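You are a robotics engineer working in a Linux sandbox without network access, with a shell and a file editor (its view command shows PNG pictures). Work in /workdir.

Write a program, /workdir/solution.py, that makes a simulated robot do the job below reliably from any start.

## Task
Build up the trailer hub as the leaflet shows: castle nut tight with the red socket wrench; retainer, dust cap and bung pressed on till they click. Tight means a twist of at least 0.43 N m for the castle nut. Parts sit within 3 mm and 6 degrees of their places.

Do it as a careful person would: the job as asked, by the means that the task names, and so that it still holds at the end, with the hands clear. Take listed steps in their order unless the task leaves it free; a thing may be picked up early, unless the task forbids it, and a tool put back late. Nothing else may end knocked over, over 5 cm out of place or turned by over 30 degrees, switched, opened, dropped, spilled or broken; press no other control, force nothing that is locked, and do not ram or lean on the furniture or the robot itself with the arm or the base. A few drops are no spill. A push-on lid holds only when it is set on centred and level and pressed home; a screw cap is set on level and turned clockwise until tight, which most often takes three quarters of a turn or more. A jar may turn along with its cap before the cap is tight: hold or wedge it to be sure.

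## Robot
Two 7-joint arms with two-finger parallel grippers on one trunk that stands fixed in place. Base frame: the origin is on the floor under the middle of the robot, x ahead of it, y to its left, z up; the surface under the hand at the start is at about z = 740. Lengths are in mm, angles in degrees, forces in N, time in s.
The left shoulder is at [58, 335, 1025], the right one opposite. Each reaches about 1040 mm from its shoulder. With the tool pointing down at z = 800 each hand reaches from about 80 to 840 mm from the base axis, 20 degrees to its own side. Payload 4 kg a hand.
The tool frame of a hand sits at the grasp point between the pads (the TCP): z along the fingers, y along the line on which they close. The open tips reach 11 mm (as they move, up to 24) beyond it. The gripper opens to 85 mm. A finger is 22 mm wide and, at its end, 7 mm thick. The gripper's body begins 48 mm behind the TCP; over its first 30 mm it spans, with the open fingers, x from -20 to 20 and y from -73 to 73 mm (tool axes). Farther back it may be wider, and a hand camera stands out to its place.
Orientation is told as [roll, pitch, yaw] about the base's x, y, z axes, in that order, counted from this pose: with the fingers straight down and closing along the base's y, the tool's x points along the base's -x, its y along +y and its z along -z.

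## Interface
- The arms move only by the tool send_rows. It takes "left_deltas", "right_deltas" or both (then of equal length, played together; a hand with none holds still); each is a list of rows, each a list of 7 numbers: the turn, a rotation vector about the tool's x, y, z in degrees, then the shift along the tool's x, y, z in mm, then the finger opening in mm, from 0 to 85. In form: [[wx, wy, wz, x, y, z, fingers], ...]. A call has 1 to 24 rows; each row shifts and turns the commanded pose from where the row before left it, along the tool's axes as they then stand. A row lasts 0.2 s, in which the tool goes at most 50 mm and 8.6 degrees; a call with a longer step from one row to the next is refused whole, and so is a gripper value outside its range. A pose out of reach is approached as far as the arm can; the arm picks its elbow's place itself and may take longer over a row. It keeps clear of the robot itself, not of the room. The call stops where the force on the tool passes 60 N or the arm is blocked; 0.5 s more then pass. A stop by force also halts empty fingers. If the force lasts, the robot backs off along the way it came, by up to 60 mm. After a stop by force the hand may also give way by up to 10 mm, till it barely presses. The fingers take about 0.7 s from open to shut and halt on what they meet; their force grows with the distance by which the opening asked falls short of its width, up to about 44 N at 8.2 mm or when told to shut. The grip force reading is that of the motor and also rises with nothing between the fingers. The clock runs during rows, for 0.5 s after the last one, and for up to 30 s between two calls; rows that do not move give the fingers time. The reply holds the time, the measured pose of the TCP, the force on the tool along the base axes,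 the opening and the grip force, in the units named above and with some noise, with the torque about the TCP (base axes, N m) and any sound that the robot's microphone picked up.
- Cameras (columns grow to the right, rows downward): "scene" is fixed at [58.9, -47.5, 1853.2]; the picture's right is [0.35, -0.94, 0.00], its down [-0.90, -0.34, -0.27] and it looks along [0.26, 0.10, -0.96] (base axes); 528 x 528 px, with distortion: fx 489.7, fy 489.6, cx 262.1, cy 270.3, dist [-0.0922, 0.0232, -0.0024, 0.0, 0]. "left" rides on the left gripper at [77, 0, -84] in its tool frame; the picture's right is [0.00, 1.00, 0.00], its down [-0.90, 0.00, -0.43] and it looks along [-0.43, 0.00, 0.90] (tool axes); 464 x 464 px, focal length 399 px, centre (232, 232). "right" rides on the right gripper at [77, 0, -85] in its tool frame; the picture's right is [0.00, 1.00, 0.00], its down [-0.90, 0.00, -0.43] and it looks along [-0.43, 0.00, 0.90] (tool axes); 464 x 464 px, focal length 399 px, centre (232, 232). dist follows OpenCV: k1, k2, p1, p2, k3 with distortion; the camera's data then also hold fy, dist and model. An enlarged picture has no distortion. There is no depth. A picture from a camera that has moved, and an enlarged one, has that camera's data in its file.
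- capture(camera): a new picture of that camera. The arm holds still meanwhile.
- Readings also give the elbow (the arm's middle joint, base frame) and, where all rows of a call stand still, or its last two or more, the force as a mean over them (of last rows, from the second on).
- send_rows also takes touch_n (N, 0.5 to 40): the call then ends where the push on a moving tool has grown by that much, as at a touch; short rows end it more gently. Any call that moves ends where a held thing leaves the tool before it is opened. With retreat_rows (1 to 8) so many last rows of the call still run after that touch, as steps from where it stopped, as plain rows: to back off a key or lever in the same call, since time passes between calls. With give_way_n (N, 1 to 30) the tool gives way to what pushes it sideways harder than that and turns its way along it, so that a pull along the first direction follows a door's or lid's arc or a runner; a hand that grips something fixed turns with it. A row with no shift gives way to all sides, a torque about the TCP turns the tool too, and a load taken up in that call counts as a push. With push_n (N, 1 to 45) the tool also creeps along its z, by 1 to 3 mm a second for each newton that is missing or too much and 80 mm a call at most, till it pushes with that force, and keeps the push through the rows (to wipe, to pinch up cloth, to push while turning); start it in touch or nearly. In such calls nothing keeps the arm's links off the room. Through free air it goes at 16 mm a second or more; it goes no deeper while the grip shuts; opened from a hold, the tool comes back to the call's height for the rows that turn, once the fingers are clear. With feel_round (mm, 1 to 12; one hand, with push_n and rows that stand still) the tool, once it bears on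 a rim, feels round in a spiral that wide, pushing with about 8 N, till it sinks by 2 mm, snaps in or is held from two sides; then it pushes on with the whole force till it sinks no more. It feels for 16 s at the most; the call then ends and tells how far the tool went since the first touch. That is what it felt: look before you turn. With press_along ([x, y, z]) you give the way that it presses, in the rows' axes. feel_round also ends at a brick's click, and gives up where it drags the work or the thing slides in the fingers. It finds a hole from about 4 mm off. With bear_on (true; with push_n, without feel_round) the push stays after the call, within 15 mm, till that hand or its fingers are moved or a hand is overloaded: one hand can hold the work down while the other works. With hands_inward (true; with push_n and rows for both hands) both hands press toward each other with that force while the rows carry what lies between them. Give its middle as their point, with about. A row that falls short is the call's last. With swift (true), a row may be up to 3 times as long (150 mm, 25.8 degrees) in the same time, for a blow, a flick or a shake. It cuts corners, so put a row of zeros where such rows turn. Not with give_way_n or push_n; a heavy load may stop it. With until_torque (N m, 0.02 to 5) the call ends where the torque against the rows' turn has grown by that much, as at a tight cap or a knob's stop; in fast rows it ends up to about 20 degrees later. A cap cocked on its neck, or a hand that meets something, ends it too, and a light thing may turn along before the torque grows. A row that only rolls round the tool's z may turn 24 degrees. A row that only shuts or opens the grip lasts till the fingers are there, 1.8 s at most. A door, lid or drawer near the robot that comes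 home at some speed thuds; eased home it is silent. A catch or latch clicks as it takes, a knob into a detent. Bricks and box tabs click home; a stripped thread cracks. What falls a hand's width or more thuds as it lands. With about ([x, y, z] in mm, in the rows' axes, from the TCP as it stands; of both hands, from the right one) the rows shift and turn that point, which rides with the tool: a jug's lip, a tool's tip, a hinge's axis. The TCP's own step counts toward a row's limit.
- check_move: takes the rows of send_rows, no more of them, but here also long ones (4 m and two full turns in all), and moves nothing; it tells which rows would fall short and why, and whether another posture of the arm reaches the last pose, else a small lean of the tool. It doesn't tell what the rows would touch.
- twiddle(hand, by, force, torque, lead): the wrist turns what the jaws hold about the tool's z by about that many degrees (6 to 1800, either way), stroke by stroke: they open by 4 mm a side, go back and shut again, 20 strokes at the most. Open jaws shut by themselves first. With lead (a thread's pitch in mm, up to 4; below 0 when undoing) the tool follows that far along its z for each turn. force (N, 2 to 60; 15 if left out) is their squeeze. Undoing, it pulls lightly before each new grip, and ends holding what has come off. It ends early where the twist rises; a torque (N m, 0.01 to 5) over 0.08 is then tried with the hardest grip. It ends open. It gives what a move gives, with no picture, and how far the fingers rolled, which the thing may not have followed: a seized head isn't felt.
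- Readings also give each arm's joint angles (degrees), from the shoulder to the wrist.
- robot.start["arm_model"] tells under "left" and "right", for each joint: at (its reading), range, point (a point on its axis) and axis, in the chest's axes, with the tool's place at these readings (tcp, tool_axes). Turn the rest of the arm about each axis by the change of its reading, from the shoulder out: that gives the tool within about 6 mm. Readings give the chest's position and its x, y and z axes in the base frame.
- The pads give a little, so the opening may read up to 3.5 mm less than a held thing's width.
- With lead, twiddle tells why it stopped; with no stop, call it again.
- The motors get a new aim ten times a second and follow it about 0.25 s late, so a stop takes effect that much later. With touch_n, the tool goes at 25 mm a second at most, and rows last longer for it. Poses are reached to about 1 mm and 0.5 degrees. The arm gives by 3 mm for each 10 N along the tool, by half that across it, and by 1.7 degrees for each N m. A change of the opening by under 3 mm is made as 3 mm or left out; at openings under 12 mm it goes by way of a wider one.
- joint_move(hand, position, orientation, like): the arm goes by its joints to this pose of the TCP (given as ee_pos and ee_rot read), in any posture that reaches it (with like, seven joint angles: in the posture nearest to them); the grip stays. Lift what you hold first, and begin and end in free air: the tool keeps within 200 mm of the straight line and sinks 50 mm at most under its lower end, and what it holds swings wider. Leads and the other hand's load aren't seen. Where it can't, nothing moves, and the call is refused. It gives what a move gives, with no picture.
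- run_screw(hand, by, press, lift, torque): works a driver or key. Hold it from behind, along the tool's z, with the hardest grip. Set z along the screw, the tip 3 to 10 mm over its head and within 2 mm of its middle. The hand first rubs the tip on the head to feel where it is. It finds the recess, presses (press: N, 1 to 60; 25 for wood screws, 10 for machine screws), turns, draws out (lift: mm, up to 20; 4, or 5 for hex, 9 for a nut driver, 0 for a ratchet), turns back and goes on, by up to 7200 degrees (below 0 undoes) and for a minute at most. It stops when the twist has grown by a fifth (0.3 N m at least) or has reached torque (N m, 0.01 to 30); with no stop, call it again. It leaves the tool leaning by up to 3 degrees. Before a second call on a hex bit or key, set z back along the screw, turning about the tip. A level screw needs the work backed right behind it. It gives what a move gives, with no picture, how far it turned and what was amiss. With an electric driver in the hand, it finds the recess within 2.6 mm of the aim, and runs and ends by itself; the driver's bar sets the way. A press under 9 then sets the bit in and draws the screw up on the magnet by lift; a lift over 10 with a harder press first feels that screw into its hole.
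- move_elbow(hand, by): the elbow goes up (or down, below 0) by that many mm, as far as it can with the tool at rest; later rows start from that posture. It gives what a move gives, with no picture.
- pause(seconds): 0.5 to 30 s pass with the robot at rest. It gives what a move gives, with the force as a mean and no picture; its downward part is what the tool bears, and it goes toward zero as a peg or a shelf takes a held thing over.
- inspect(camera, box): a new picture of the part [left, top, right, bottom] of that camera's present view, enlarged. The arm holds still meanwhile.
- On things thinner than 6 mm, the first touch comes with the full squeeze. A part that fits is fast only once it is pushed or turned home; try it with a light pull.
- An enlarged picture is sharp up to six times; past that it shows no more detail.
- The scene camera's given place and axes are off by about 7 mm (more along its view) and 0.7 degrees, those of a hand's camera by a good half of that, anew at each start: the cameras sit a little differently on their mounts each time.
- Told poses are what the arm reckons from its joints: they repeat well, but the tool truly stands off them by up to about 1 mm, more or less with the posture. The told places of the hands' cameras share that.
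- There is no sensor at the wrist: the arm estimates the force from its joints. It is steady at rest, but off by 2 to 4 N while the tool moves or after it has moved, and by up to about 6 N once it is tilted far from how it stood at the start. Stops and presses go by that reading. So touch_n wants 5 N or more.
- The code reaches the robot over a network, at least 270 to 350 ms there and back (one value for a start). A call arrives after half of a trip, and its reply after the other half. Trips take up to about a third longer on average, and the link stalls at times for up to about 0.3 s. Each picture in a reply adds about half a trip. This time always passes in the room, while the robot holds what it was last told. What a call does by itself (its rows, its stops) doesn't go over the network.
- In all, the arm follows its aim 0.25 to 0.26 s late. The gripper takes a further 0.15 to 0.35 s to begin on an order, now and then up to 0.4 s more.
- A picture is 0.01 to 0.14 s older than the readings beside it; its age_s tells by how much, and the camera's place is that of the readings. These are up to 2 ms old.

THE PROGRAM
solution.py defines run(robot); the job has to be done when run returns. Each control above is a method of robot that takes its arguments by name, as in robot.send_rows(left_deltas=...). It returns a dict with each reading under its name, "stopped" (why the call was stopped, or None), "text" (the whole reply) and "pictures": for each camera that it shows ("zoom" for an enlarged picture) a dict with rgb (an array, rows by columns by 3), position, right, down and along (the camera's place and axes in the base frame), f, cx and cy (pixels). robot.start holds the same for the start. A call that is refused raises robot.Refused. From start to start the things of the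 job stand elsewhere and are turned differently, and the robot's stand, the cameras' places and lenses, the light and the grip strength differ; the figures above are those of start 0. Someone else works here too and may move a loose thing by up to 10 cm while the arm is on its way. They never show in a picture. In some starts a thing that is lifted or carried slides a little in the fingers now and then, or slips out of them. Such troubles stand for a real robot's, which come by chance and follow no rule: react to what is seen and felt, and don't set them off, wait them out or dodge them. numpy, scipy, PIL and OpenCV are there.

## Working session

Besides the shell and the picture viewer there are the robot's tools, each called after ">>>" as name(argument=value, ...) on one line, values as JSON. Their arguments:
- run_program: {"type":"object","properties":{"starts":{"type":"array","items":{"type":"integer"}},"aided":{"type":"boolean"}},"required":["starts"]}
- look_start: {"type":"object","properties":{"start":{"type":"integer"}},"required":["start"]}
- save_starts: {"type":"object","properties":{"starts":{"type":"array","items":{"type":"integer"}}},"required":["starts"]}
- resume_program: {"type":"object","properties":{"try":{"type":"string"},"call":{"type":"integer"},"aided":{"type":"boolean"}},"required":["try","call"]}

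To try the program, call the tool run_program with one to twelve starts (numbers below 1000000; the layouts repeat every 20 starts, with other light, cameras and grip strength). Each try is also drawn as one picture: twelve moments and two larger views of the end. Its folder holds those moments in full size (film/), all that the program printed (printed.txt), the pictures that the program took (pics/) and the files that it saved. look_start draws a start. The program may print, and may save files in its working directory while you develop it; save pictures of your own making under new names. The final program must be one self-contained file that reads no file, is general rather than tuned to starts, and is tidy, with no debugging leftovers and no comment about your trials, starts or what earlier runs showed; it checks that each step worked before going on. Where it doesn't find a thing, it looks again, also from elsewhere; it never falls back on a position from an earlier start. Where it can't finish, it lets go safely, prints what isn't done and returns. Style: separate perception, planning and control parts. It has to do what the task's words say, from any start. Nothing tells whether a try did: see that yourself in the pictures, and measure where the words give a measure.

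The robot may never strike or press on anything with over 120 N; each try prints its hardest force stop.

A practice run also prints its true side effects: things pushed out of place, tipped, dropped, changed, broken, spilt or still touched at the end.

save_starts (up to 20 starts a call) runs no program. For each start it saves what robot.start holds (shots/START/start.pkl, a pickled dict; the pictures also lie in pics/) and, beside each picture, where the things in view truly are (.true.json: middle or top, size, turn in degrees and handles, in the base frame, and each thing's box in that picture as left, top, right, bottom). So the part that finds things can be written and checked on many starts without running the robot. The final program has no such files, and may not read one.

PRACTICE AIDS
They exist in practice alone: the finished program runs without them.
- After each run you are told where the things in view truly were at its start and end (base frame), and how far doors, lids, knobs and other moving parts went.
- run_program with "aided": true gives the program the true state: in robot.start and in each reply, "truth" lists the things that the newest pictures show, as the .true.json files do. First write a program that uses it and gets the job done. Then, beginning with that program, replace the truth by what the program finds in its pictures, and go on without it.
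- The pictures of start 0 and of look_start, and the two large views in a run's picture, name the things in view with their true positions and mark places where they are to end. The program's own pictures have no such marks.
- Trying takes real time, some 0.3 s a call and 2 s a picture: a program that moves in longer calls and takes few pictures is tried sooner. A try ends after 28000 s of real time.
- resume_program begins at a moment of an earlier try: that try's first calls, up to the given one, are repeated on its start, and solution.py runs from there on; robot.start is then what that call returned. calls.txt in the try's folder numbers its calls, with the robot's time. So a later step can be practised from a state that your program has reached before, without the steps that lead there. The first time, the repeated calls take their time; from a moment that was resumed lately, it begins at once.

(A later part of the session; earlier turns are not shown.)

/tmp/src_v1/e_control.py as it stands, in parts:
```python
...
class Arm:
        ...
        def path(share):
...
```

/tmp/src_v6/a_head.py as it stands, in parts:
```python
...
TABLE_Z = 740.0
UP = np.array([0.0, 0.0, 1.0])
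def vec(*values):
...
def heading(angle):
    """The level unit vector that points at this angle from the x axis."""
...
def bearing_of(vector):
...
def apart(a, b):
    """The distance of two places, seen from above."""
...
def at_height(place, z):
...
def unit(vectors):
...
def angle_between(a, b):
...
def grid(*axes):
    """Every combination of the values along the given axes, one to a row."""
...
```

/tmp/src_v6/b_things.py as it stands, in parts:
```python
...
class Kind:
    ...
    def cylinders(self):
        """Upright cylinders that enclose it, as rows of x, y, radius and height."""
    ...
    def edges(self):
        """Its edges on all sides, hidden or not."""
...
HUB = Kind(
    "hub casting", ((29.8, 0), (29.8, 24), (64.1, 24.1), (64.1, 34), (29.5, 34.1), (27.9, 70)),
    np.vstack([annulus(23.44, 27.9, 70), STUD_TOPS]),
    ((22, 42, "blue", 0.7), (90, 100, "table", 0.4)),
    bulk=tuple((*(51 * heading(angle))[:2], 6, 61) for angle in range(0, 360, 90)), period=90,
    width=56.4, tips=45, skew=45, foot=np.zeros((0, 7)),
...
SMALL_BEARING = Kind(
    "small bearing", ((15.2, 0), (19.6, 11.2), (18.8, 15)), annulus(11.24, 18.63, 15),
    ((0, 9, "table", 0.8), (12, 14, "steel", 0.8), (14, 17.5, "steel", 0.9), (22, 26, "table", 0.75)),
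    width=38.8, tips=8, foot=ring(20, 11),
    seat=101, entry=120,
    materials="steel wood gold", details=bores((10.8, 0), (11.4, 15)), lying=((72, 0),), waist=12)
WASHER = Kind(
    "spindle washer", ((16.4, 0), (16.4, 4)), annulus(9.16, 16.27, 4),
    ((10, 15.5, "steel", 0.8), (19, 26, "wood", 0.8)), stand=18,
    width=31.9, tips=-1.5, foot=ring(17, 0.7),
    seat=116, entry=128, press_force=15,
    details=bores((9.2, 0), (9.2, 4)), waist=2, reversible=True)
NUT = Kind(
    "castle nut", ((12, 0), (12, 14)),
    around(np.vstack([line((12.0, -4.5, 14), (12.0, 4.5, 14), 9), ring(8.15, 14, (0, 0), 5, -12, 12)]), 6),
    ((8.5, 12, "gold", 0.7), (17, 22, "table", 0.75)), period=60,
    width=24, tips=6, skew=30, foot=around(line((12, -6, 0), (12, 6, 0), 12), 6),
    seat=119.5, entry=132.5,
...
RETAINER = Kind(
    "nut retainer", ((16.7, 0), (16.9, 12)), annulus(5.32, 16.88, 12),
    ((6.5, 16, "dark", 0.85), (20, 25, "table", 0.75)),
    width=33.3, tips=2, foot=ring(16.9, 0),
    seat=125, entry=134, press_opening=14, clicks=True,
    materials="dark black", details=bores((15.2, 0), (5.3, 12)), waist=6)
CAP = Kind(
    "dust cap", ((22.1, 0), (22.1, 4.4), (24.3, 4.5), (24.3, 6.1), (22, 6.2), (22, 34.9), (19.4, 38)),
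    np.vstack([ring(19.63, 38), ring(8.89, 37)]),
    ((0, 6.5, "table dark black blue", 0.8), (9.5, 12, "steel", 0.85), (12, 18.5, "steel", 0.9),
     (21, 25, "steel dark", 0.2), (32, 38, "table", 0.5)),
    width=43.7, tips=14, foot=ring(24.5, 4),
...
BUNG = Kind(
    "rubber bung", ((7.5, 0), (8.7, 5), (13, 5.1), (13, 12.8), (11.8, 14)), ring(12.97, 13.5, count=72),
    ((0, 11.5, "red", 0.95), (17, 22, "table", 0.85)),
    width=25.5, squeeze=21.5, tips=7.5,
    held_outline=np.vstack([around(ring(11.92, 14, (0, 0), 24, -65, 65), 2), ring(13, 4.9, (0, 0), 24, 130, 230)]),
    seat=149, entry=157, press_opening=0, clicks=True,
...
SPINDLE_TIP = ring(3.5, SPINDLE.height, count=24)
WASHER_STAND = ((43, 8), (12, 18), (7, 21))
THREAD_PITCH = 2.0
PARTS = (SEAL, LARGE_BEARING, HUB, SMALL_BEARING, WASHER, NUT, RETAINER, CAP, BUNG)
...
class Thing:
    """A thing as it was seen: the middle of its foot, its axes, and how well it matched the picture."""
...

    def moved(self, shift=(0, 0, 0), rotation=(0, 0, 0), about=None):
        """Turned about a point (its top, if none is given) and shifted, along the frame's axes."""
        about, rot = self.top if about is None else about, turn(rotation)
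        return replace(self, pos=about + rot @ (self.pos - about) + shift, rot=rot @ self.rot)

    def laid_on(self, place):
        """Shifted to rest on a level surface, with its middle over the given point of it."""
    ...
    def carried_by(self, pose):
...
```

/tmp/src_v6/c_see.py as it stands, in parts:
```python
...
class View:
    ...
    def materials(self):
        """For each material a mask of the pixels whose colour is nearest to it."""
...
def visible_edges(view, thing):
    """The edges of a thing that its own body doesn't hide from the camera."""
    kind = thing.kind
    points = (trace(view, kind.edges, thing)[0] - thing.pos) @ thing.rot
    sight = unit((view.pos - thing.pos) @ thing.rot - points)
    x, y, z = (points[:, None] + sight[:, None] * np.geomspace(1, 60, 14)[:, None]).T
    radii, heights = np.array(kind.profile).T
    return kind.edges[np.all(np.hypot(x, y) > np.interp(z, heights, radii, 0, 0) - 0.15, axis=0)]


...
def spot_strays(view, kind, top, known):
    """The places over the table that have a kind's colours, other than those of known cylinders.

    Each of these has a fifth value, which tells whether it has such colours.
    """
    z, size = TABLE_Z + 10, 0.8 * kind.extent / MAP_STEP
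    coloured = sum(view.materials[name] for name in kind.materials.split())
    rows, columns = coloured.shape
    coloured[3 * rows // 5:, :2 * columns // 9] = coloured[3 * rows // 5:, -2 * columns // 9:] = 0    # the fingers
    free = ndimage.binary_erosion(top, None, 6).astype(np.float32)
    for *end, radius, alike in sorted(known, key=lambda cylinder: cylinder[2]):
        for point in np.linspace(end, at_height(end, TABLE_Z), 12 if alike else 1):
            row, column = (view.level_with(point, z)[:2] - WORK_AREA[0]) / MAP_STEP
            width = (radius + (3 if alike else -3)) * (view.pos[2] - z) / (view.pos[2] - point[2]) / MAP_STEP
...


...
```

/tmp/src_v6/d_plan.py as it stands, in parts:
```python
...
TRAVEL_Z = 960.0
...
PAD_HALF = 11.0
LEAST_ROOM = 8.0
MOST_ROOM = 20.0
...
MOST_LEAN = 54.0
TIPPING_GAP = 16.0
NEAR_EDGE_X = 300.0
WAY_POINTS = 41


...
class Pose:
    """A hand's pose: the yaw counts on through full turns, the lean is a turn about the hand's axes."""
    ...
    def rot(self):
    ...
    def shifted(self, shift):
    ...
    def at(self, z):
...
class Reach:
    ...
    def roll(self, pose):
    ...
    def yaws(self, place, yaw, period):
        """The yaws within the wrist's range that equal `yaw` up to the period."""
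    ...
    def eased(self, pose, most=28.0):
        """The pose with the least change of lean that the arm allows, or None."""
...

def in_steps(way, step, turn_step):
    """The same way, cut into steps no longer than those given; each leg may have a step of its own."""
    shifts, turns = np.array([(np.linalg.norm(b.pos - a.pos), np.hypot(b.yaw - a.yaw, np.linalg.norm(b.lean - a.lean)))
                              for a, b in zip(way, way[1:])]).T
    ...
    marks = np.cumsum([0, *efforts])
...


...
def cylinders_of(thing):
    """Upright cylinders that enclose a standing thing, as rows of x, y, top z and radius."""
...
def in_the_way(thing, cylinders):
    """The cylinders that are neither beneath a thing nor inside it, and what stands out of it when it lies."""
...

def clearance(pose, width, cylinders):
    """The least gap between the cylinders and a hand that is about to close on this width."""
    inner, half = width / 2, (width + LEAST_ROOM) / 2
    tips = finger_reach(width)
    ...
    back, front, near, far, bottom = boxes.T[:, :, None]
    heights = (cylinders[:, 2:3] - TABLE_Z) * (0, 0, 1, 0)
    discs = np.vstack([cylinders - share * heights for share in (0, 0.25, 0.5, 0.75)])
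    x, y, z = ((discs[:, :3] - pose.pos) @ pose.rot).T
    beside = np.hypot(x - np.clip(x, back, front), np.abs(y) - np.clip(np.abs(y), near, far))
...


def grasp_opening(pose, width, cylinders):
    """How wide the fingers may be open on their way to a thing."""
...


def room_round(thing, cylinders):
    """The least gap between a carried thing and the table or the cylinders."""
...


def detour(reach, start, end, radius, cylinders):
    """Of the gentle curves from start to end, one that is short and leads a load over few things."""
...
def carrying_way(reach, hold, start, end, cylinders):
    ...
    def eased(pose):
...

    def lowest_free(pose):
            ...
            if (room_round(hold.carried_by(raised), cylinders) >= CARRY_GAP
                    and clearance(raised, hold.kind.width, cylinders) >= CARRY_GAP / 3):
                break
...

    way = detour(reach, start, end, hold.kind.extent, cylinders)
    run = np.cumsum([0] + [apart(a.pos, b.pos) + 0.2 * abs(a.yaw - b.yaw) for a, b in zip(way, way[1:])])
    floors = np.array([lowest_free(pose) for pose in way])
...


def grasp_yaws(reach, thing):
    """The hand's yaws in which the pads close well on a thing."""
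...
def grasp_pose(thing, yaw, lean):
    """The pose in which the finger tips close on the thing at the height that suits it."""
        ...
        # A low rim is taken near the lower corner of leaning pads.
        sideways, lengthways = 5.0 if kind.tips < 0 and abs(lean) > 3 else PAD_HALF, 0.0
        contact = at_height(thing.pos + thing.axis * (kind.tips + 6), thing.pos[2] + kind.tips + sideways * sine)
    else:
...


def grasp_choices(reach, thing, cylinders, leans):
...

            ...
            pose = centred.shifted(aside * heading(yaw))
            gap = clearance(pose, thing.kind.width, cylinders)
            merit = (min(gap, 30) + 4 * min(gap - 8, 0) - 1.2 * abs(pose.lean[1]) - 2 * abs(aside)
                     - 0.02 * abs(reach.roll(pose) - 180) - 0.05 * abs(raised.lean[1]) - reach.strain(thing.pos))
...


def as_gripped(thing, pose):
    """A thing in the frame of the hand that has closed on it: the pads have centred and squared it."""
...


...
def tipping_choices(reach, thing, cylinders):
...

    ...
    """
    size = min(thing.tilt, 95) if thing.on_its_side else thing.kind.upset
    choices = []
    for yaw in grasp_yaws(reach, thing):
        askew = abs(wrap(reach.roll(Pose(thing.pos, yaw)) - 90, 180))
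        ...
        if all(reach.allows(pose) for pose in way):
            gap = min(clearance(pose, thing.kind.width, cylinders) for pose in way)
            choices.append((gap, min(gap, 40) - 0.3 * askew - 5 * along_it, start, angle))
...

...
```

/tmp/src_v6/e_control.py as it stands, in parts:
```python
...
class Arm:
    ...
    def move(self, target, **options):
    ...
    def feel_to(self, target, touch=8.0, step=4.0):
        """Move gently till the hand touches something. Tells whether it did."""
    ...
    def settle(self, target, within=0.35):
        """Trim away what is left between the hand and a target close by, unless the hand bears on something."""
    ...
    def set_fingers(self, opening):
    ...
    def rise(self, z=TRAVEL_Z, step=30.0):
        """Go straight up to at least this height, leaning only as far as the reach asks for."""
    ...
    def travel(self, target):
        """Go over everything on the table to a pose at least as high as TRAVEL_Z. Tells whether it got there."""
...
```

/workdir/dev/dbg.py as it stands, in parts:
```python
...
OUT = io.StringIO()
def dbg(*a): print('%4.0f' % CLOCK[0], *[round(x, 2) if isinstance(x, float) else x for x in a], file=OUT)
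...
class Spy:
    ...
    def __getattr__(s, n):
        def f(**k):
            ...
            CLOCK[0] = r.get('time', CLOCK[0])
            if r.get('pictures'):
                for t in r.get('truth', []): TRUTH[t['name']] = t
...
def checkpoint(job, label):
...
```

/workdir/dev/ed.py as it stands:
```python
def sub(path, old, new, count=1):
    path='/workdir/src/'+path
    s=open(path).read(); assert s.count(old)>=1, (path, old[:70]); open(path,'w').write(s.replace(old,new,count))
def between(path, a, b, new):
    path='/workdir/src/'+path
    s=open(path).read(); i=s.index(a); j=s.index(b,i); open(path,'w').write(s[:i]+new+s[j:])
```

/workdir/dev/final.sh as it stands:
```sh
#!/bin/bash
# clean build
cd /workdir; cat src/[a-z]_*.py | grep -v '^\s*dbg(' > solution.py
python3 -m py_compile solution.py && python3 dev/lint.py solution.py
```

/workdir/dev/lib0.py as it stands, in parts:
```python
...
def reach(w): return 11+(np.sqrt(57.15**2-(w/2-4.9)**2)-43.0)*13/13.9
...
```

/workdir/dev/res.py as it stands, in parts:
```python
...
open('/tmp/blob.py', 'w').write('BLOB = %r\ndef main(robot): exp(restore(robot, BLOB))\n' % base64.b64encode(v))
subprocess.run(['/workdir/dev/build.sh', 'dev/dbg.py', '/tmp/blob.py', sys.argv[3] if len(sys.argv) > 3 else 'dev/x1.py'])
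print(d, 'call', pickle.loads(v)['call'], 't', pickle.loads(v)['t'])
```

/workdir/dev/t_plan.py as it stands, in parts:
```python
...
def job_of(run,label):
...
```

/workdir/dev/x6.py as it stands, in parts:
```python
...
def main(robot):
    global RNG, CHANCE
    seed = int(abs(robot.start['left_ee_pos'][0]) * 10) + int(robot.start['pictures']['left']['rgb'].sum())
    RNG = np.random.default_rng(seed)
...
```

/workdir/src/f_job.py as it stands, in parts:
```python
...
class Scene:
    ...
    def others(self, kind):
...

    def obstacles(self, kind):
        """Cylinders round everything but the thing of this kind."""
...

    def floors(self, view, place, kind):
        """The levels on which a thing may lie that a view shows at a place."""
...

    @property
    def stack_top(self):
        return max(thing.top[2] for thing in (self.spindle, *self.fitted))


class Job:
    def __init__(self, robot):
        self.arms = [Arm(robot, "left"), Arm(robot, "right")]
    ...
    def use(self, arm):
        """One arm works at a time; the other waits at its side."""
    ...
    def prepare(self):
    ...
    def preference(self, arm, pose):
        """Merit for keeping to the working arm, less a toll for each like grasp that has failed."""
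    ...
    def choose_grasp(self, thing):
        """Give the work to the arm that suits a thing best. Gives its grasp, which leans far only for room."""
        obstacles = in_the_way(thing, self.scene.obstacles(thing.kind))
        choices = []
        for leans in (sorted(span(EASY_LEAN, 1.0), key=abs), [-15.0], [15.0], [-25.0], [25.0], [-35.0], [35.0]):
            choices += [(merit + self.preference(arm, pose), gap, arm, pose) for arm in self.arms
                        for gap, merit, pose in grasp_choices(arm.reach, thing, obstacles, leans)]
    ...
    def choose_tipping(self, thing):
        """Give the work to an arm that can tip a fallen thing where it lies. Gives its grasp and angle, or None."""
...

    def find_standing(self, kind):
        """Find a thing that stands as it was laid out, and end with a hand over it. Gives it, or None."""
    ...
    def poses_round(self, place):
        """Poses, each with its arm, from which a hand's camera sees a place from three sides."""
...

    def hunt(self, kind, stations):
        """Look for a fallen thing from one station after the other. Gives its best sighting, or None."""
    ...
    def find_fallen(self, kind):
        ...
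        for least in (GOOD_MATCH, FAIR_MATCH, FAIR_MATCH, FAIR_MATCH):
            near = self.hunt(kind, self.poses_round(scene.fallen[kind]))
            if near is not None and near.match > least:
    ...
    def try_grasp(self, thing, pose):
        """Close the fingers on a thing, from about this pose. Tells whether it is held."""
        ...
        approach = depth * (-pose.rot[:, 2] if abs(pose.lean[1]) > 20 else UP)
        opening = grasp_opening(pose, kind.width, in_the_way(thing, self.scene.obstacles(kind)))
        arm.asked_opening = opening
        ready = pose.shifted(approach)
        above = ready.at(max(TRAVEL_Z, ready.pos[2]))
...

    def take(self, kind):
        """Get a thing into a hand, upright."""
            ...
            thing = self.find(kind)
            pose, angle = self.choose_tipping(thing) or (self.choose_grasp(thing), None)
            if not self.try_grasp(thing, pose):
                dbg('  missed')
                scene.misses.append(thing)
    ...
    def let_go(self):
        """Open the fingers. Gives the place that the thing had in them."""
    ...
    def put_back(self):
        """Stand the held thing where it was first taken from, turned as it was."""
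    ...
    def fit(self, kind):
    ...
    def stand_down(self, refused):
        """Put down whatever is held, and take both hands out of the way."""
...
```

```bash
cd /workdir; rm -rf /tmp/src_v7; cp -r src /tmp/src_v7; cat > /tmp/e2.py <<'E'
import sys; sys.path.insert(0,'/workdir/dev')
from ed import *
# ---- things
sub('b_things.py','''WASHER_STAND = ''','''FLANGE_UNDERSIDE = TABLE_Z + HUB.seat + 24
# The hub as level discs (x, y, height, radius), which leave the room under its flange free.
HUB_DISCS = np.array([*((0, 0, z, 30) for z in range(0, 71, 14)),
                      *((*(58 * heading(angle))[:2], z, 6) for angle, z in grid(range(0, 360, 8), (24, 34))),
                      *((*(51 * heading(angle))[:2], z, 6) for angle, z in grid(range(0, 360, 90), (43, 52, 61)))])
WASHER_STAND = ''')
sub('b_things.py','''    def moved(self, shift''','''    def breadth(self, direction):
        """How wide its body is along a direction."""
        cosine = self.axis @ direction
        radii, heights = np.array(self.kind.profile).T
        return float(np.ptp(heights * cosine + np.outer((-1, 1), radii) * np.sqrt(max(1 - cosine ** 2, 0))))

    def moved(self, shift''')
# ---- perception
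sub('c_see.py','''    Each of these has a fifth value, which tells whether it has such colours.''','''    Each of these has two more values: the height of its foot, and whether it has such colours.''')
sub('c_see.py','''    for *end, radius, alike in sorted(known, key=lambda cylinder: cylinder[2]):
        for point in np.linspace(end, at_height(end, TABLE_Z), 12 if alike else 1):''','''    for *end, radius, foot, alike in sorted(known, key=lambda cylinder: cylinder[2]):
        for point in np.linspace(end, at_height(end, foot), 12 if alike else 1):''')
# ---- planning
sub('d_plan.py','''NEAR_EDGE_X = 300.0
''','''NEAR_EDGE_X = 300.0
PEEK_DISTANCE = 225.0
''')
sub('d_plan.py','''

def in_steps(''','''
    def peeking(self, place, side):
        """A pose from which the camera looks slantwise at a place, from the given bearing, or None."""
        pos = at_height(place + PEEK_DISTANCE * heading(side), TRAVEL_Z)
        return next((self.eased(Pose(pos, yaw), 10.0) for yaw in self.yaws(pos, side + 180, 360)), None)


def in_steps(''')
between('d_plan.py','def clearance(','    inner, half','''def discs_of(cylinders):
    """Level slices through cylinders, from their tops down towards the table."""
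    heights = (cylinders[:, 2:3] - TABLE_Z) * (0, 0, 1, 0)
    return np.vstack([cylinders - share * heights for share in (0, 0.25, 0.5, 0.75)])


def clearance(pose, width, discs):
    """The least gap between level discs and a hand that is about to close on this width."""
''')
sub('d_plan.py','''    heights = (cylinders[:, 2:3] - TABLE_Z) * (0, 0, 1, 0)
    discs = np.vstack([cylinders - share * heights for share in (0, 0.25, 0.5, 0.75)])
    x, y, z = (''','''    x, y, z = (''')
between('d_plan.py','def grasp_opening(','def room_round','''def grasp_opening(width, gap):
    """How wide the fingers may be open on their way to a thing, given the gap beside them."""
    return width + float(np.clip(2 * gap, LEAST_ROOM, MOST_ROOM))


''')
sub('d_plan.py','clearance(raised, hold.kind.width, cylinders)','clearance(raised, hold.kind.width, discs)')
sub('d_plan.py','''    way = detour(reach, start, end, hold.kind.extent, cylinders)
''','''    way, discs = detour(reach, start, end, hold.kind.extent, cylinders), discs_of(cylinders)
''')
sub('d_plan.py','''        sideways, lengthways = 5.0 if kind.tips < 0 and abs(lean) > 3 else PAD_HALF, 0.0
''','''        sideways, lengthways = min(5.0, 2 * cosine / sine) if kind.tips < 0 and abs(lean) > 3 else PAD_HALF, 0.0
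''')
sub('d_plan.py','''    choices = []
    for yaw in grasp_yaws(reach, thing):
        centred =''','''    choices, discs = [], discs_of(cylinders)
    for yaw in grasp_yaws(reach, thing):
        centred =''')
sub('d_plan.py','gap = clearance(pose, thing.kind.width, cylinders)\n            merit','gap = clearance(pose, thing.kind.width, discs)\n            merit')
sub('d_plan.py','''else thing.kind.upset
    choices = []
''','''else thing.kind.upset
    choices, discs = [], discs_of(cylinders)
''')
sub('d_plan.py','min(clearance(pose, thing.kind.width, cylinders) for pose in way)','min(clearance(pose, thing.kind.width, discs) for pose in way)')
sub('d_plan.py','''def as_gripped(''','''def under_flange(thing, hub):
    """Whether the fitted hub keeps a thing from being lifted straight up."""
    points = thing.pos + thing.kind.edges[:, :3] @ thing.rot.T
    covered = np.linalg.norm(points[:, :2] - hub.pos[:2], axis=1) < HUB.radius + 4
    return thing.lowest < hub.pos[2] and bool(np.any(covered & (points[:, 2] < FLANGE_UNDERSIDE)))


def fetching_choices(reach, thing, hub, cylinders):
    """The ways to reach a thing under the hub's flange, as (merit, opening, way); `cylinders` leave out the hub.

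    The hand leans far. It comes down beside the flange, goes in level, and then down along its fingers.
    """
    hub_discs = np.column_stack([hub.pos + HUB_DISCS[:, :3] @ hub.rot.T, HUB_DISCS[:, 3]])
    discs = np.vstack([discs_of(in_the_way(thing, cylinders)), hub_discs])
    choices = []
    for yaw, lean in grid(reach.yaws(thing.pos, 0, 10), (-35, 35, 45, MOST_LEAN)):
        grasp = grasp_pose(thing, yaw, lean)
        back = -grasp.rot[:, 2]
        out, width = unit(at_height(back, 0)), thing.breadth(grasp.rot[:, 1])
        if angle_between(out, unit(at_height(thing.middle - hub.pos, 0))) > 80 or width > 1.25 * thing.kind.width:
            continue
        inside = grasp.shifted(back * 12 / back[2])
        outside = inside.shifted(out * next(distance for distance in range(10, 300, 5)
                                            if not under_flange(thing.moved(distance * out), hub)))
        way = [outside, inside, grasp]
        if all(map(reach.allows, way)) and reach.eased(outside.at(TRAVEL_Z)):
            gap = min(clearance(pose, width, discs) for pose in way)
            merit = min(gap, 12) + 4 * min(gap - 4, 0) - 0.2 * abs(lean) - 0.05 * apart(inside.pos, outside.pos)
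            if gap > -4:
                choices.append((merit, grasp_opening(width, gap), way))
    return choices


def as_gripped(''')
# ---- job
between('f_job.py','    def obstacles(self, kind):','    def floors(','''    def obstacles(self, kind, but=None):
        """Cylinders round everything but the thing of this kind, and the one named."""
        things = [thing for thing in self.others(kind) if thing is not but]
        return np.vstack([*map(cylinders_of, things), self.stand, self.leaflet])

    def lookalikes(self, kind):
        """Cylinders round everything else, each with the height of its foot and whether it has the kind's colours."""
        def shares(materials):
            return not set(materials.split()).isdisjoint(kind.materials.split())

        def marked(cylinders, materials, foot=TABLE_Z):
            pins = (cylinders[:, 3] < 25) & (cylinders[:, 2] > TABLE_Z + 11)
            alike = shares(materials) | (pins & shares("steel dark"))
            return np.column_stack([cylinders, np.full(len(cylinders), foot), alike])

        return np.vstack([*(marked(cylinders_of(thing), thing.kind.materials, thing.pos[2])
                            for thing in self.others(kind)),
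                          marked(self.stand[:0] if kind is WASHER else self.stand, "wood gold"),
                          marked(self.leaflet, kind.materials)])

''')
sub('f_job.py','''    @property
    def stack_top(self):''','''    @property
    def hub(self):
        """The hub, once it is on the spindle."""
        return next((part for part in self.fitted if part.kind is HUB), None)

    @property
    def stack_top(self):''')
sub('f_job.py','''    def hunt(self, kind, stations):''','''    def peeks(self):
        """Poses, each with its arm, from which a hand's camera sees under the flange of the fitted hub."""
        sides = {"left": (180, 125, 60), "right": (180, -125, -60)} if self.scene.hub else {}
        stations = [(arm, arm.reach.peeking(self.axis, side))
                    for arm in sorted(self.arms, key=lambda arm: arm is not self.arm)
                    for side in sides.get(arm.side, ())]
        return [(arm, pose) for arm, pose in stations if pose is not None]

    def hunt(self, kind, stations):''')
sub('f_job.py','self.hunt(kind, self.poses_round(scene.fallen[kind]))','self.hunt(kind, self.poses_round(scene.fallen[kind]) + self.peeks())')
sub('f_job.py','''        opening = grasp_opening(pose, kind.width, in_the_way(thing, self.scene.obstacles(kind)))
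        arm.asked_opening = opening
''','''        gap = clearance(pose, kind.width, discs_of(in_the_way(thing, self.scene.obstacles(kind))))
        arm.asked_opening = opening = grasp_opening(kind.width, gap)
''')
sub('f_job.py','''    def find_standing(self, kind):''','''    def choose_fetching(self, thing):
        """Give the work to an arm that reaches a thing under the hub's flange. Gives its opening and way, or None."""
        hub = self.scene.hub
        if hub is None or not under_flange(thing, hub):
            return None
        obstacles = self.scene.obstacles(thing.kind, but=hub)
        choices = [(merit + self.preference(arm, way[-1]), arm, opening, way) for arm in self.arms
                   for merit, opening, way in fetching_choices(arm.reach, thing, hub, obstacles)]
        if not choices:
            return None
        _, arm, opening, way = max(choices, key=lambda choice: choice[0])
        dbg('  fetch', arm.side, 'r', round(apart(thing.middle, hub.pos)), 'az', round(bearing_of(thing.middle - hub.pos)), 'from', round(bearing_of(-way[-1].rot[:, 2])), 'roll', round(arm.reach.roll(way[-1])), 'lean', way[-1].lean[1], 'merit', round(_), 'open', round(opening))
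        self.use(arm)
        return opening, way

    def find_standing(self, kind):''')
sub('f_job.py','''    def take(self, kind):''','''    def try_fetch(self, thing, opening, way):
        """Reach under the hub's flange, and draw a thing out the same way. Tells whether it is held."""
        arm, kind = self.arm, thing.kind
        outside, inside, grasp = way
        arm.asked_opening = opening
        if not arm.travel(arm.reach.eased(outside.at(TRAVEL_Z))) or arm.feel_to(outside, touch=10.0, step=10.0):
            return False
        if arm.feel_to(inside):
            arm.move(outside, step=5.0)
            return False
        arm.settle(inside, within=0.5)
        arm.feel_to(grasp)
        arm.settle(grasp, within=0.5)
        arm.set_fingers(kind.squeeze)
        dbg('  pinched', arm.pose.pos - grasp.pos, arm.opening, arm.force)
        hold, held = as_gripped(thing, arm.pose), arm.opening > kind.squeeze + 2.5
        for pose in (inside, outside):
            held = held and not arm.feel_to(pose, touch=25.0)
            if not held:
                arm.set_fingers(opening)
                arm.move(pose, step=5.0)
        if held:
            self.hold, arm.carrying = hold, True
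        return held

    def take(self, kind):''')
between('f_job.py','            pose, angle = self.choose_tipping(thing) or',"                dbg('  missed')",'''            fetching = self.choose_fetching(thing)
            if fetching:
                pose, angle, held = fetching[1][-1], None, self.try_fetch(thing, *fetching)
            else:
                pose, angle = self.choose_tipping(thing) or (self.choose_grasp(thing), None)
                held = self.try_grasp(thing, pose)
            if not held:
''')
E
python3 /tmp/e2.py; dev/final.sh; grep -n "clearance(" src/*.py; cat dev/res.py; cat dev/t_plan.py | head -40
```

```text
unused top: []
src/d_plan.py:187:def clearance(pose, width, discs):
src/d_plan.py:238:                    and clearance(raised, hold.kind.width, discs) >= CARRY_GAP / 3):
src/d_plan.py:305:            gap = clearance(pose, thing.kind.width, discs)
src/d_plan.py:338:            gap = min(clearance(pose, width, discs) for pose in way)
src/d_plan.py:377:            gap = min(clearance(pose, thing.kind.width, discs) for pose in way)
src/f_job.py:333:        gap = clearance(pose, kind.width, discs_of(in_the_way(thing, self.scene.obstacles(kind))))
# res.py RUN [label [experiment.py]]: list checkpoints, or build a resuming solution.py
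import sys, glob, pickle, base64, subprocess
d = glob.glob('/workdir/runs/%s*' % sys.argv[1])[0]; ck = pickle.load(open(d + '/ck.pkl', 'rb'))
if len(sys.argv) < 3:
    print([(k, pickle.loads(v)['call'], round(pickle.loads(v)['t'])) for k, v in ck.items()]); sys.exit()
v = ck[sys.argv[2]]
open('/tmp/blob.py', 'w').write('BLOB = %r\ndef main(robot): exp(restore(robot, BLOB))\n' % base64.b64encode(v))
subprocess.run(['/workdir/dev/build.sh', 'dev/dbg.py', '/tmp/blob.py', sys.argv[3] if len(sys.argv) > 3 else 'dev/x1.py'])
print(d, 'call', pickle.loads(v)['call'], 't', pickle.loads(v)['t'])
import sys,pickle,glob,time,types; sys.path.insert(0,'/workdir')
import solution as S
from solution import *
def job_of(run,label):
    ck=pickle.load(open(glob.glob('/workdir/runs/'+run)[0]+'/ck.pkl','rb'))
    st=pickle.loads(ck[label]); job=Job.__new__(Job); job.scene=Scene(); job.scene.__dict__.update(S._dec(st['scene']))
    job.scene.top=ndimage.binary_fill_holes(job.scene.top)
    job.arms=[types.SimpleNamespace(reach=Reach(s),side=n,failures=[],park=lambda:0) for s,n in ((1,'left'),(-1,'right'))]; job.arm=job.arms[0]
    return job
if __name__=='__main__':
  rng=np.random.default_rng(int(sys.argv[1]))
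  for kind,tilt,spin,label in ((WRENCH,54.7,0,'tighten_nut'),(WRENCH,98.4,85,'tighten_nut'),(HUB,180,0,'fit_hub_casting'),(HUB,143,45,'fit_hub_casting'),(HUB,90,0,'fit_hub_casting'),(WASHER,0,0,'fit_spindle_washer'),(NUT,90,0,'fit_castle_nut')):
    for n in range(5):
        job=job_of('041_start%d'%rng.choice([10,11,12,13,14,15,16,17,18]),label); sc=job.scene; sc.loose.pop(kind,None)
        rot=Rotation.from_euler('zyz',[spin,tilt,rng.uniform(0,360)],degrees=True).as_matrix()
        ob=sc.obstacles(kind)
        while True:
            p=sc.spindle.pos+heading(rng.uniform(0,360))*rng.uniform(60,250 if kind.extent>30 else 110)
            th=Thing(kind,vec(0,0,0),rot).laid_on(at_height(p,740))
            pts=th.pos+kind.edges[:,:3]@th.rot.T
            d=np.maximum(np.linalg.norm(pts[:,None,:2]-ob[:,:2],axis=2)-ob[:,3],pts[:,None,2]-ob[:,2]).min()
            if d>1 and p[0]>300: break
        t0=time.time(); S.OUT.truncate(0); S.OUT.seek(0)
        try: pose,angle=job.choose_tipping(th) or (job.choose_grasp(th),None)
        except Trouble as e: print(kind.name,e); continue
        msg=S.OUT.getvalue().strip()[3:]
        if angle is None and not (th.upright and abs(pose.lean[1])<=18):
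            r=job.arm.reach; hold=th.seen_from(pose); q=tipping_spot(r,hold,pose,ob,inner_places(sc.top)); laid=hold.carried_by(q)
            way=carrying_way(r,hold,pose.shifted(20*UP),q.shifted(20*UP),ob)
            msg+=' | spot %s roll %d gaps %s leans %s'%(q.pos,r.roll(q),[round(g) for g,*_ in tipping_choices(r,laid,ob)],sorted({round(w.lean[1]) for w in way})[::40] +[round(max(w.lean[1] for w in way))])
        print(kind.name[:8],tilt,'d',round(d),msg,round(time.time()-t0,1))
```

```bash
cd /workdir; cat > /tmp/e3.py <<'E'
import sys; sys.path.insert(0,'/workdir/dev')
from ed import *
sub('f_job.py','''        arm.set_fingers(kind.squeeze)
        dbg('  pinched', arm.pose.pos - grasp.pos, arm.opening, arm.force)
        hold, held = as_gripped(thing, arm.pose), arm.opening > kind.squeeze + 2.5
''','''        arm.set_fingers(max(0.0, kind.squeeze + thing.breadth(grasp.rot[:, 1]) - kind.width))
        dbg('  pinched', arm.pose.pos - grasp.pos, arm.opening, arm.force)
        hold, held = as_gripped(thing, arm.pose), arm.opening > arm.asked_opening + 1.5
''')
sub('f_job.py','''        if held:
            self.hold, arm.carrying = hold, True
''','''        if held:
            self.homes.setdefault(kind, thing)
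            self.hold, arm.carrying = hold, True
''')
E
python3 /tmp/e3.py; dev/build.sh dev/dbg.py; cat > dev/t_fetch.py <<'E'
import sys; sys.path.insert(0,'/workdir/dev')
from t_plan import *
rng=np.random.default_rng(int(sys.argv[1])); runs=[d.split('/')[-1] for d in glob.glob('/workdir/runs/045_*')]
for kind,tilt,label in ((WASHER,0,'fit_spindle_washer'),(SMALL_BEARING,72,'fit_small_bearing'),(NUT,0,'fit_castle_nut'),(CAP,95,'fit_dust_cap'),(BUNG,0,'fit_rubber_bung')):
    for n in range(10):
        job=job_of(rng.choice(runs),label); sc=job.scene; sc.loose.pop(kind,None)
        rot=Rotation.from_euler('zyz',[0,tilt,rng.uniform(0,360)],degrees=True).as_matrix()
        ob=sc.obstacles(kind,but=sc.hub); ob=ob[ob[:,2]>751]; ob=ob[ob[:,2]<800]
        while True:
            az=rng.uniform(-180,180); r=rng.uniform(35,72)
            th=Thing(kind,vec(0,0,0),rot).laid_on(at_height(sc.spindle.pos+heading(az)*r,750))
            pts=th.pos+kind.edges[:,:3]@th.rot.T
            d=np.maximum(np.linalg.norm(pts[:,None,:2]-ob[:,:2],axis=2)-ob[:,3],pts[:,None,2]-ob[:,2]).min()
            if d>0.5 and np.abs(th.middle-sc.spindle.pos)[:2].max()<66: break
        t0=time.time(); S.OUT.truncate(0); S.OUT.seek(0)
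        f=job.choose_fetching(th); msg=S.OUT.getvalue().strip()[3:]
        print(kind.name[:8],sc.spindle.pos[:2].round(),msg or 'NONE r %d az %d'%(r,az),round(time.time()-t0,1))
job.axes={'left':sc.spindle.pos,'right':sc.spindle.pos}
for x in (430,480,530,580):
  for y in (-100,0,150):
    job.axes={'left':vec(x,y,740),'right':vec(x,y,740)}
    print(x,y,[(a.side[0],round(bearing_of(p.pos-vec(x,y,0))),p.lean[1]) for a,p in job.peeks()])
E
OMP_NUM_THREADS=1 python3 dev/t_fetch.py 1
```

```text
spindle  [479. 150.]  fetch right r 51 az -68 from -50 roll 94 lean 45.0 merit -32 open 41 0.2
spindle  [530.   1.]  fetch left r 63 az -170 from 150 roll 190 lean 45.0 merit -3 open 42 0.2
spindle  [431.  -1.]  fetch right r 46 az 104 from 130 roll 278 lean 54.0 merit -29 open 41 0.2
spindle  [530.   1.]  fetch left r 45 az -107 from -130 roll 271 lean 54.0 merit -27 open 41 0.2
spindle  [580.  50.]  fetch left r 62 az 166 from -150 roll 241 lean 45.0 merit -9 open 41 0.2
spindle  [ 530. -102.]  fetch left r 54 az 169 from -160 roll 247 lean 54.0 merit -16 open 41 0.2
spindle  [480. -50.]  fetch left r 58 az 100 from 80 roll 117 lean 54.0 merit -7 open 41 0.2
spindle  [429. 100.]  fetch left r 55 az -166 from -140 roll 259 lean 45.0 merit -22 open 41 0.2
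spindle  [431.  -1.]  fetch left r 45 az 33 from 50 roll 86 lean 54.0 merit -20 open 41 0.1
spindle  [479. 150.] NONE r 53 az 3 0.1
small be [531. -49.]  fetch left r 60 az 115 from 160 roll 196 lean 54.0 merit -14 open 36 0.2
small be [ 530. -102.]  fetch right r 65 az -111 from -70 roll 89 lean 45.0 merit -6 open 48 0.1
small be [481.  49.]  fetch right r 52 az 136 from 130 roll 279 lean 54.0 merit -24 open 34 0.2
small be [531.  -0.]  fetch left r 59 az -177 from -180 roll 40 lean -35.0 merit -1 open 34 0.2
small be [480. -50.]  fetch right r 43 az -79 from -100 roll 128 lean 54.0 merit -43 open 44 0.2
small be [430.   0.]  fetch left r 53 az -126 from -140 roll 270 lean 54.0 merit -7 open 47 0.2
small be [481.  49.]  fetch left r 69 az 62 from 110 roll 135 lean 45.0 merit -12 open 44 0.1
small be [431.  -1.]  fetch right r 59 az 139 from 140 roll 269 lean 54.0 merit -12 open 45 0.2
small be [480. -50.]  fetch right r 66 az -104 from -80 roll 107 lean 45.0 merit -5 open 49 0.1
small be [531.  -0.]  fetch right r 47 az -45 from -60 roll 90 lean 54.0 merit -38 open 33 0.1
castle n [580.  50.]  fetch right r 51 az -86 from -90 roll 121 lean 54.0 merit -8 open 33 0.1
castle n [430.   0.]  fetch left r 49 az 48 from 50 roll 84 lean 54.0 merit -15 open 32 0.1
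castle n [580.  50.]  fetch right r 67 az -25 from -90 roll 120 lean 54.0 merit -27 open 32 0.1
castle n [430.   0.]  fetch right r 48 az 112 from 130 roll 279 lean 54.0 merit -20 open 32 0.2
castle n [531. -49.]  fetch left r 44 az 179 from 180 roll 223 lean 54.0 merit -23 open 32 0.2
castle n [530.   1.]  fetch left r 45 az -154 from -150 roll 251 lean 54.0 merit -22 open 32 0.2
castle n [531. -49.]  fetch left r 49 az -134 from -140 roll 265 lean 54.0 merit -9 open 32 0.2
castle n [ 530. -102.]  fetch left r 52 az 59 from 50 roll 267 lean -35.0 merit -17 open 32 0.1
castle n [531.  -0.]  fetch left r 48 az 82 from 80 roll 109 lean 54.0 merit -10 open 32 0.1
castle n [431.  49.]  fetch right r 39 az -48 from -50 roll 90 lean 54.0 merit -41 open 32 0.2
dust cap [580.  50.] NONE r 46 az -66 0.1
dust cap [531.  -0.]  fetch left r 64 az 170 from -170 roll 49 lean -35.0 merit -4 open 61 0.2
dust cap [429. 100.]  fetch left r 53 az 68 from 70 roll 94 lean 54.0 merit -34 open 63 0.1
dust cap [ 530. -102.]  fetch left r 54 az 97 from 90 roll 128 lean 54.0 merit -26 open 61 0.1
dust cap [431.  -1.]  fetch left r 58 az 171 from -170 roll 237 lean 54.0 merit -27 open 62 0.1
dust cap [429. 100.]  fetch right r 53 az -174 from 170 roll 244 lean 54.0 merit -35 open 53 0.1
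dust cap [431.  49.]  fetch left r 51 az 89 from 90 roll 121 lean 54.0 merit -29 open 60 0.1
dust cap [531. -49.] NONE r 48 az -19 0.1
dust cap [531. -49.]  fetch right r 56 az -100 from -120 roll 146 lean 54.0 merit -37 open 60 0.1
dust cap [479. 150.]  fetch left r 57 az 105 from 120 roll 317 lean -35.0 merit -22 open 62 0.1
rubber b [480. -50.]  fetch left r 46 az 37 from 50 roll 86 lean 54.0 merit -27 open 34 0.1
rubber b [431.  -1.]  fetch left r 55 az 167 from 180 roll 227 lean 54.0 merit -5 open 35 0.2
rubber b [530.   1.]  fetch right r 60 az -113 from -70 roll 100 lean 54.0 merit -8 open 35 0.2
rubber b [ 530. -102.]  fetch left r 54 az -124 from -150 roll 259 lean 54.0 merit -7 open 34 0.1
rubber b [430.   0.]  fetch right r 40 az -81 from -80 roll 116 lean 54.0 merit -45 open 34 0.2
rubber b [429. 100.]  fetch left r 42 az -117 from -120 roll 280 lean 54.0 merit -35 open 34 0.2
rubber b [431.  49.]  fetch left r 60 az 107 from 70 roll 100 lean 54.0 merit -3 open 38 0.1
rubber b [530.   1.]  fetch left r 48 az -138 from -140 roll 262 lean 54.0 merit -17 open 34 0.2
rubber b [429. 100.]  fetch left r 45 az -86 from -90 roll 309 lean 54.0 merit -27 open 34 0.2
rubber b [429. 100.]  fetch right r 51 az -168 from -180 roll 235 lean 54.0 merit -17 open 34 0.2
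430 -100 [('r', 180, 8.0), ('r', -60, 0.0), ('l', 180, 0.0), ('l', 60, 0.0)]
430 0 [('r', 180, 0.0), ('r', -60, 0.0), ('l', 180, 0.0), ('l', 60, 0.0)]
430 150 [('r', 180, 0.0), ('r', -60, 0.0), ('l', 60, 0.0)]
480 -100 [('r', 180, 0.0), ('r', -125, 2.0), ('r', -60, 0.0), ('l', 180, 0.0), ('l', 60, 0.0)]
480 0 [('r', 180, 0.0), ('r', -60, 0.0), ('l', 180, 0.0), ('l', 60, 0.0)]
480 150 [('r', 180, 0.0), ('r', -60, 0.0), ('l', 180, 8.0), ('l', 125, 3.0), ('l', 60, 0.0)]
530 -100 [('r', 180, 0.0), ('r', -125, 0.0), ('r', -60, 0.0), ('l', 180, 0.0), ('l', 60, 0.0)]
530 0 [('r', 180, 0.0), ('r', -125, 0.0), ('r', -60, 0.0), ('l', 180, 0.0), ('l', 125, 0.0), ('l', 60, 0.0)]
530 150 [('r', 180, 0.0), ('r', -60, 0.0), ('l', 180, 0.0), ('l', 125, 0.0), ('l', 60, 0.0)]
580 -100 [('r', 180, 0.0), ('r', -125, 0.0), ('r', -60, 0.0), ('l', 180, 0.0), ('l', 60, 0.0)]
580 0 [('r', 180, 0.0), ('r', -125, 0.0), ('r', -60, 0.0), ('l', 180, 0.0), ('l', 125, 0.0), ('l', 60, 0.0)]
580 150 [('r', 180, 0.0), ('l', 180, 0.0), ('l', 125, 0.0), ('l', 60, 0.0)]
```

```bash
cd /workdir; cat > /tmp/e4.py <<'E'
import sys; sys.path.insert(0,'/workdir/dev')
from ed import *
between('f_job.py','''        sides = {"left"''','''    def hunt(''','''        stations = [(arm, arm.reach.peeking(self.axis, arm.reach.sign * side))
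                    for arm in sorted(self.arms, key=lambda arm: arm is not self.arm) for side in (110, 55, 180)]
        return [(arm, pose) for arm, pose in stations if pose is not None and self.scene.hub is not None]

''')
E
python3 /tmp/e4.py; cat > dev/x7.py <<'E'
# things tucked under the flange
def tuck(job, kind, rng):
    arm, sc = job.arm, job.scene
    ob = sc.obstacles(kind, but=sc.hub)
    for _ in range(40):
        az, r = rng.uniform(-180, 180), rng.uniform(23 + kind.radius + 4, 66)
        th = Thing(kind, at_height(job.axis + heading(az) * r, 750))
        bolts = cylinders_of(sc.spindle); bolts = bolts[np.abs(bolts[:, 2] - 758) < 1]
        if (np.linalg.norm(bolts[:, :2] - th.pos[:2], axis=1) < kind.radius + 11).any(): continue
        ch = [c for c in fetching_choices(arm.reach, th, sc.hub, ob) if c[2][2].lean[1] > 40 and c[0] > -25]
        if ch: break
    else: return None
    outside, inside, grasp = max(ch, key=lambda c: c[0])[2]
    held = job.hold.carried_by(grasp); shift = at_height(th.pos, 753) - at_height(held.middle, held.lowest)
    grasp = grasp.shifted(shift); inside = grasp.shifted(8 * UP + 10 * unit(at_height(-grasp.rot[:, 2], 0))); outside = inside.shifted((outside.pos - inside.pos) * (1, 1, 0) + 10 * unit(at_height(-grasp.rot[:, 2], 0)))
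    arm.travel(arm.reach.eased(outside.at(TRAVEL_Z))); arm.feel_to(outside, 10.0, 10.0)
    arm.feel_to(inside) or arm.feel_to(grasp)
    at = arm.pose; place = job.let_go()
    dbg('TUCK', kind.name, 'r', round(apart(place, job.axis)), 'az', round(az), at.pos - grasp.pos)
    arm.move(at.shifted(-12 * at.rot[:, 2]), step=3.0); arm.move(outside, step=5.0); arm.rise(step=15.0)
    return at_height(job.axis + heading(az + rng.uniform(-60, 60)) * 100, 880)
def main(robot):
    seed = int(abs(robot.start['left_ee_pos'][0]) * 10) + int(robot.start['pictures']['left']['rgb'].sum())
    rng = np.random.default_rng(seed)
    job = Job(robot); job.prepare()
    for k in PARTS[:3]: job.fit(k)
    kinds = [SMALL_BEARING, WASHER, NUT, RETAINER, CAP, BUNG]; rng.shuffle(kinds)
    for kind in kinds:
        if CLOCK[0] > 1100: break
        t0 = CLOCK[0]; dbg('== tuck', kind.name)
        try:
            job.take(kind); place = tuck(job, kind, rng)
            if place is None: job.put_back(); continue
            job.scene.fallen[kind] = place; checkpoint(job, 'tucked_' + kind.name.replace(' ', '_'))
            job.take(kind); job.put_back(); print(kind.name, 'ok', round(CLOCK[0] - t0))
        except Slipped:
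            print(kind.name, 'slip'); job.scene.fallen[kind] = job.let_go()
        except Trouble as e: print(e); break
    job.stand_down(robot.Refused)
E
dev/build.sh dev/dbg.py dev/x7.py; OMP_NUM_THREADS=1 python3 - <<'E'
import sys; sys.path.insert(0,'/workdir/dev')
from t_plan import *
job=job_of('045_start602','fit_castle_nut')
for x in (430,530,580):
  for y in (-100,0,150):
    job.axes={'left':vec(x,y,740),'right':vec(x,y,740)}
    print(x,y,[(a.side[0],round(bearing_of(p.pos-vec(x,y,0))),p.lean[1]) for a,p in job.peeks()])
E
```

```text
430 -100 [('l', 110, 0.0), ('l', 55, 0.0), ('l', 180, 0.0), ('r', -110, 3.0), ('r', -55, 0.0), ('r', -180, 8.0)]
430 0 [('l', 110, 0.0), ('l', 55, 0.0), ('l', 180, 0.0), ('r', -110, 0.0), ('r', -55, 0.0), ('r', -180, 0.0)]
430 150 [('l', 110, 4.0), ('l', 55, 0.0), ('r', -55, 0.0), ('r', -180, 0.0)]
530 -100 [('l', 110, 0.0), ('l', 55, 0.0), ('l', 180, 0.0), ('r', -110, 0.0), ('r', -55, 0.0), ('r', -180, 0.0)]
530 0 [('l', 110, 0.0), ('l', 55, 0.0), ('l', 180, 0.0), ('r', -110, 0.0), ('r', -55, 0.0), ('r', -180, 0.0)]
530 150 [('l', 110, 0.0), ('l', 55, 0.0), ('l', 180, 0.0), ('r', -110, 0.0), ('r', -55, 0.0), ('r', -180, 0.0)]
580 -100 [('l', 110, 0.0), ('l', 180, 0.0), ('r', -110, 0.0), ('r', -55, 0.0), ('r', -180, 0.0)]
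580 0 [('l', 110, 0.0), ('l', 55, 0.0), ('l', 180, 0.0), ('r', -110, 0.0), ('r', -55, 0.0), ('r', -180, 0.0)]
580 150 [('l', 110, 0.0), ('l', 55, 0.0), ('l', 180, 0.0), ('r', -110, 0.0), ('r', -180, 0.0)]
```

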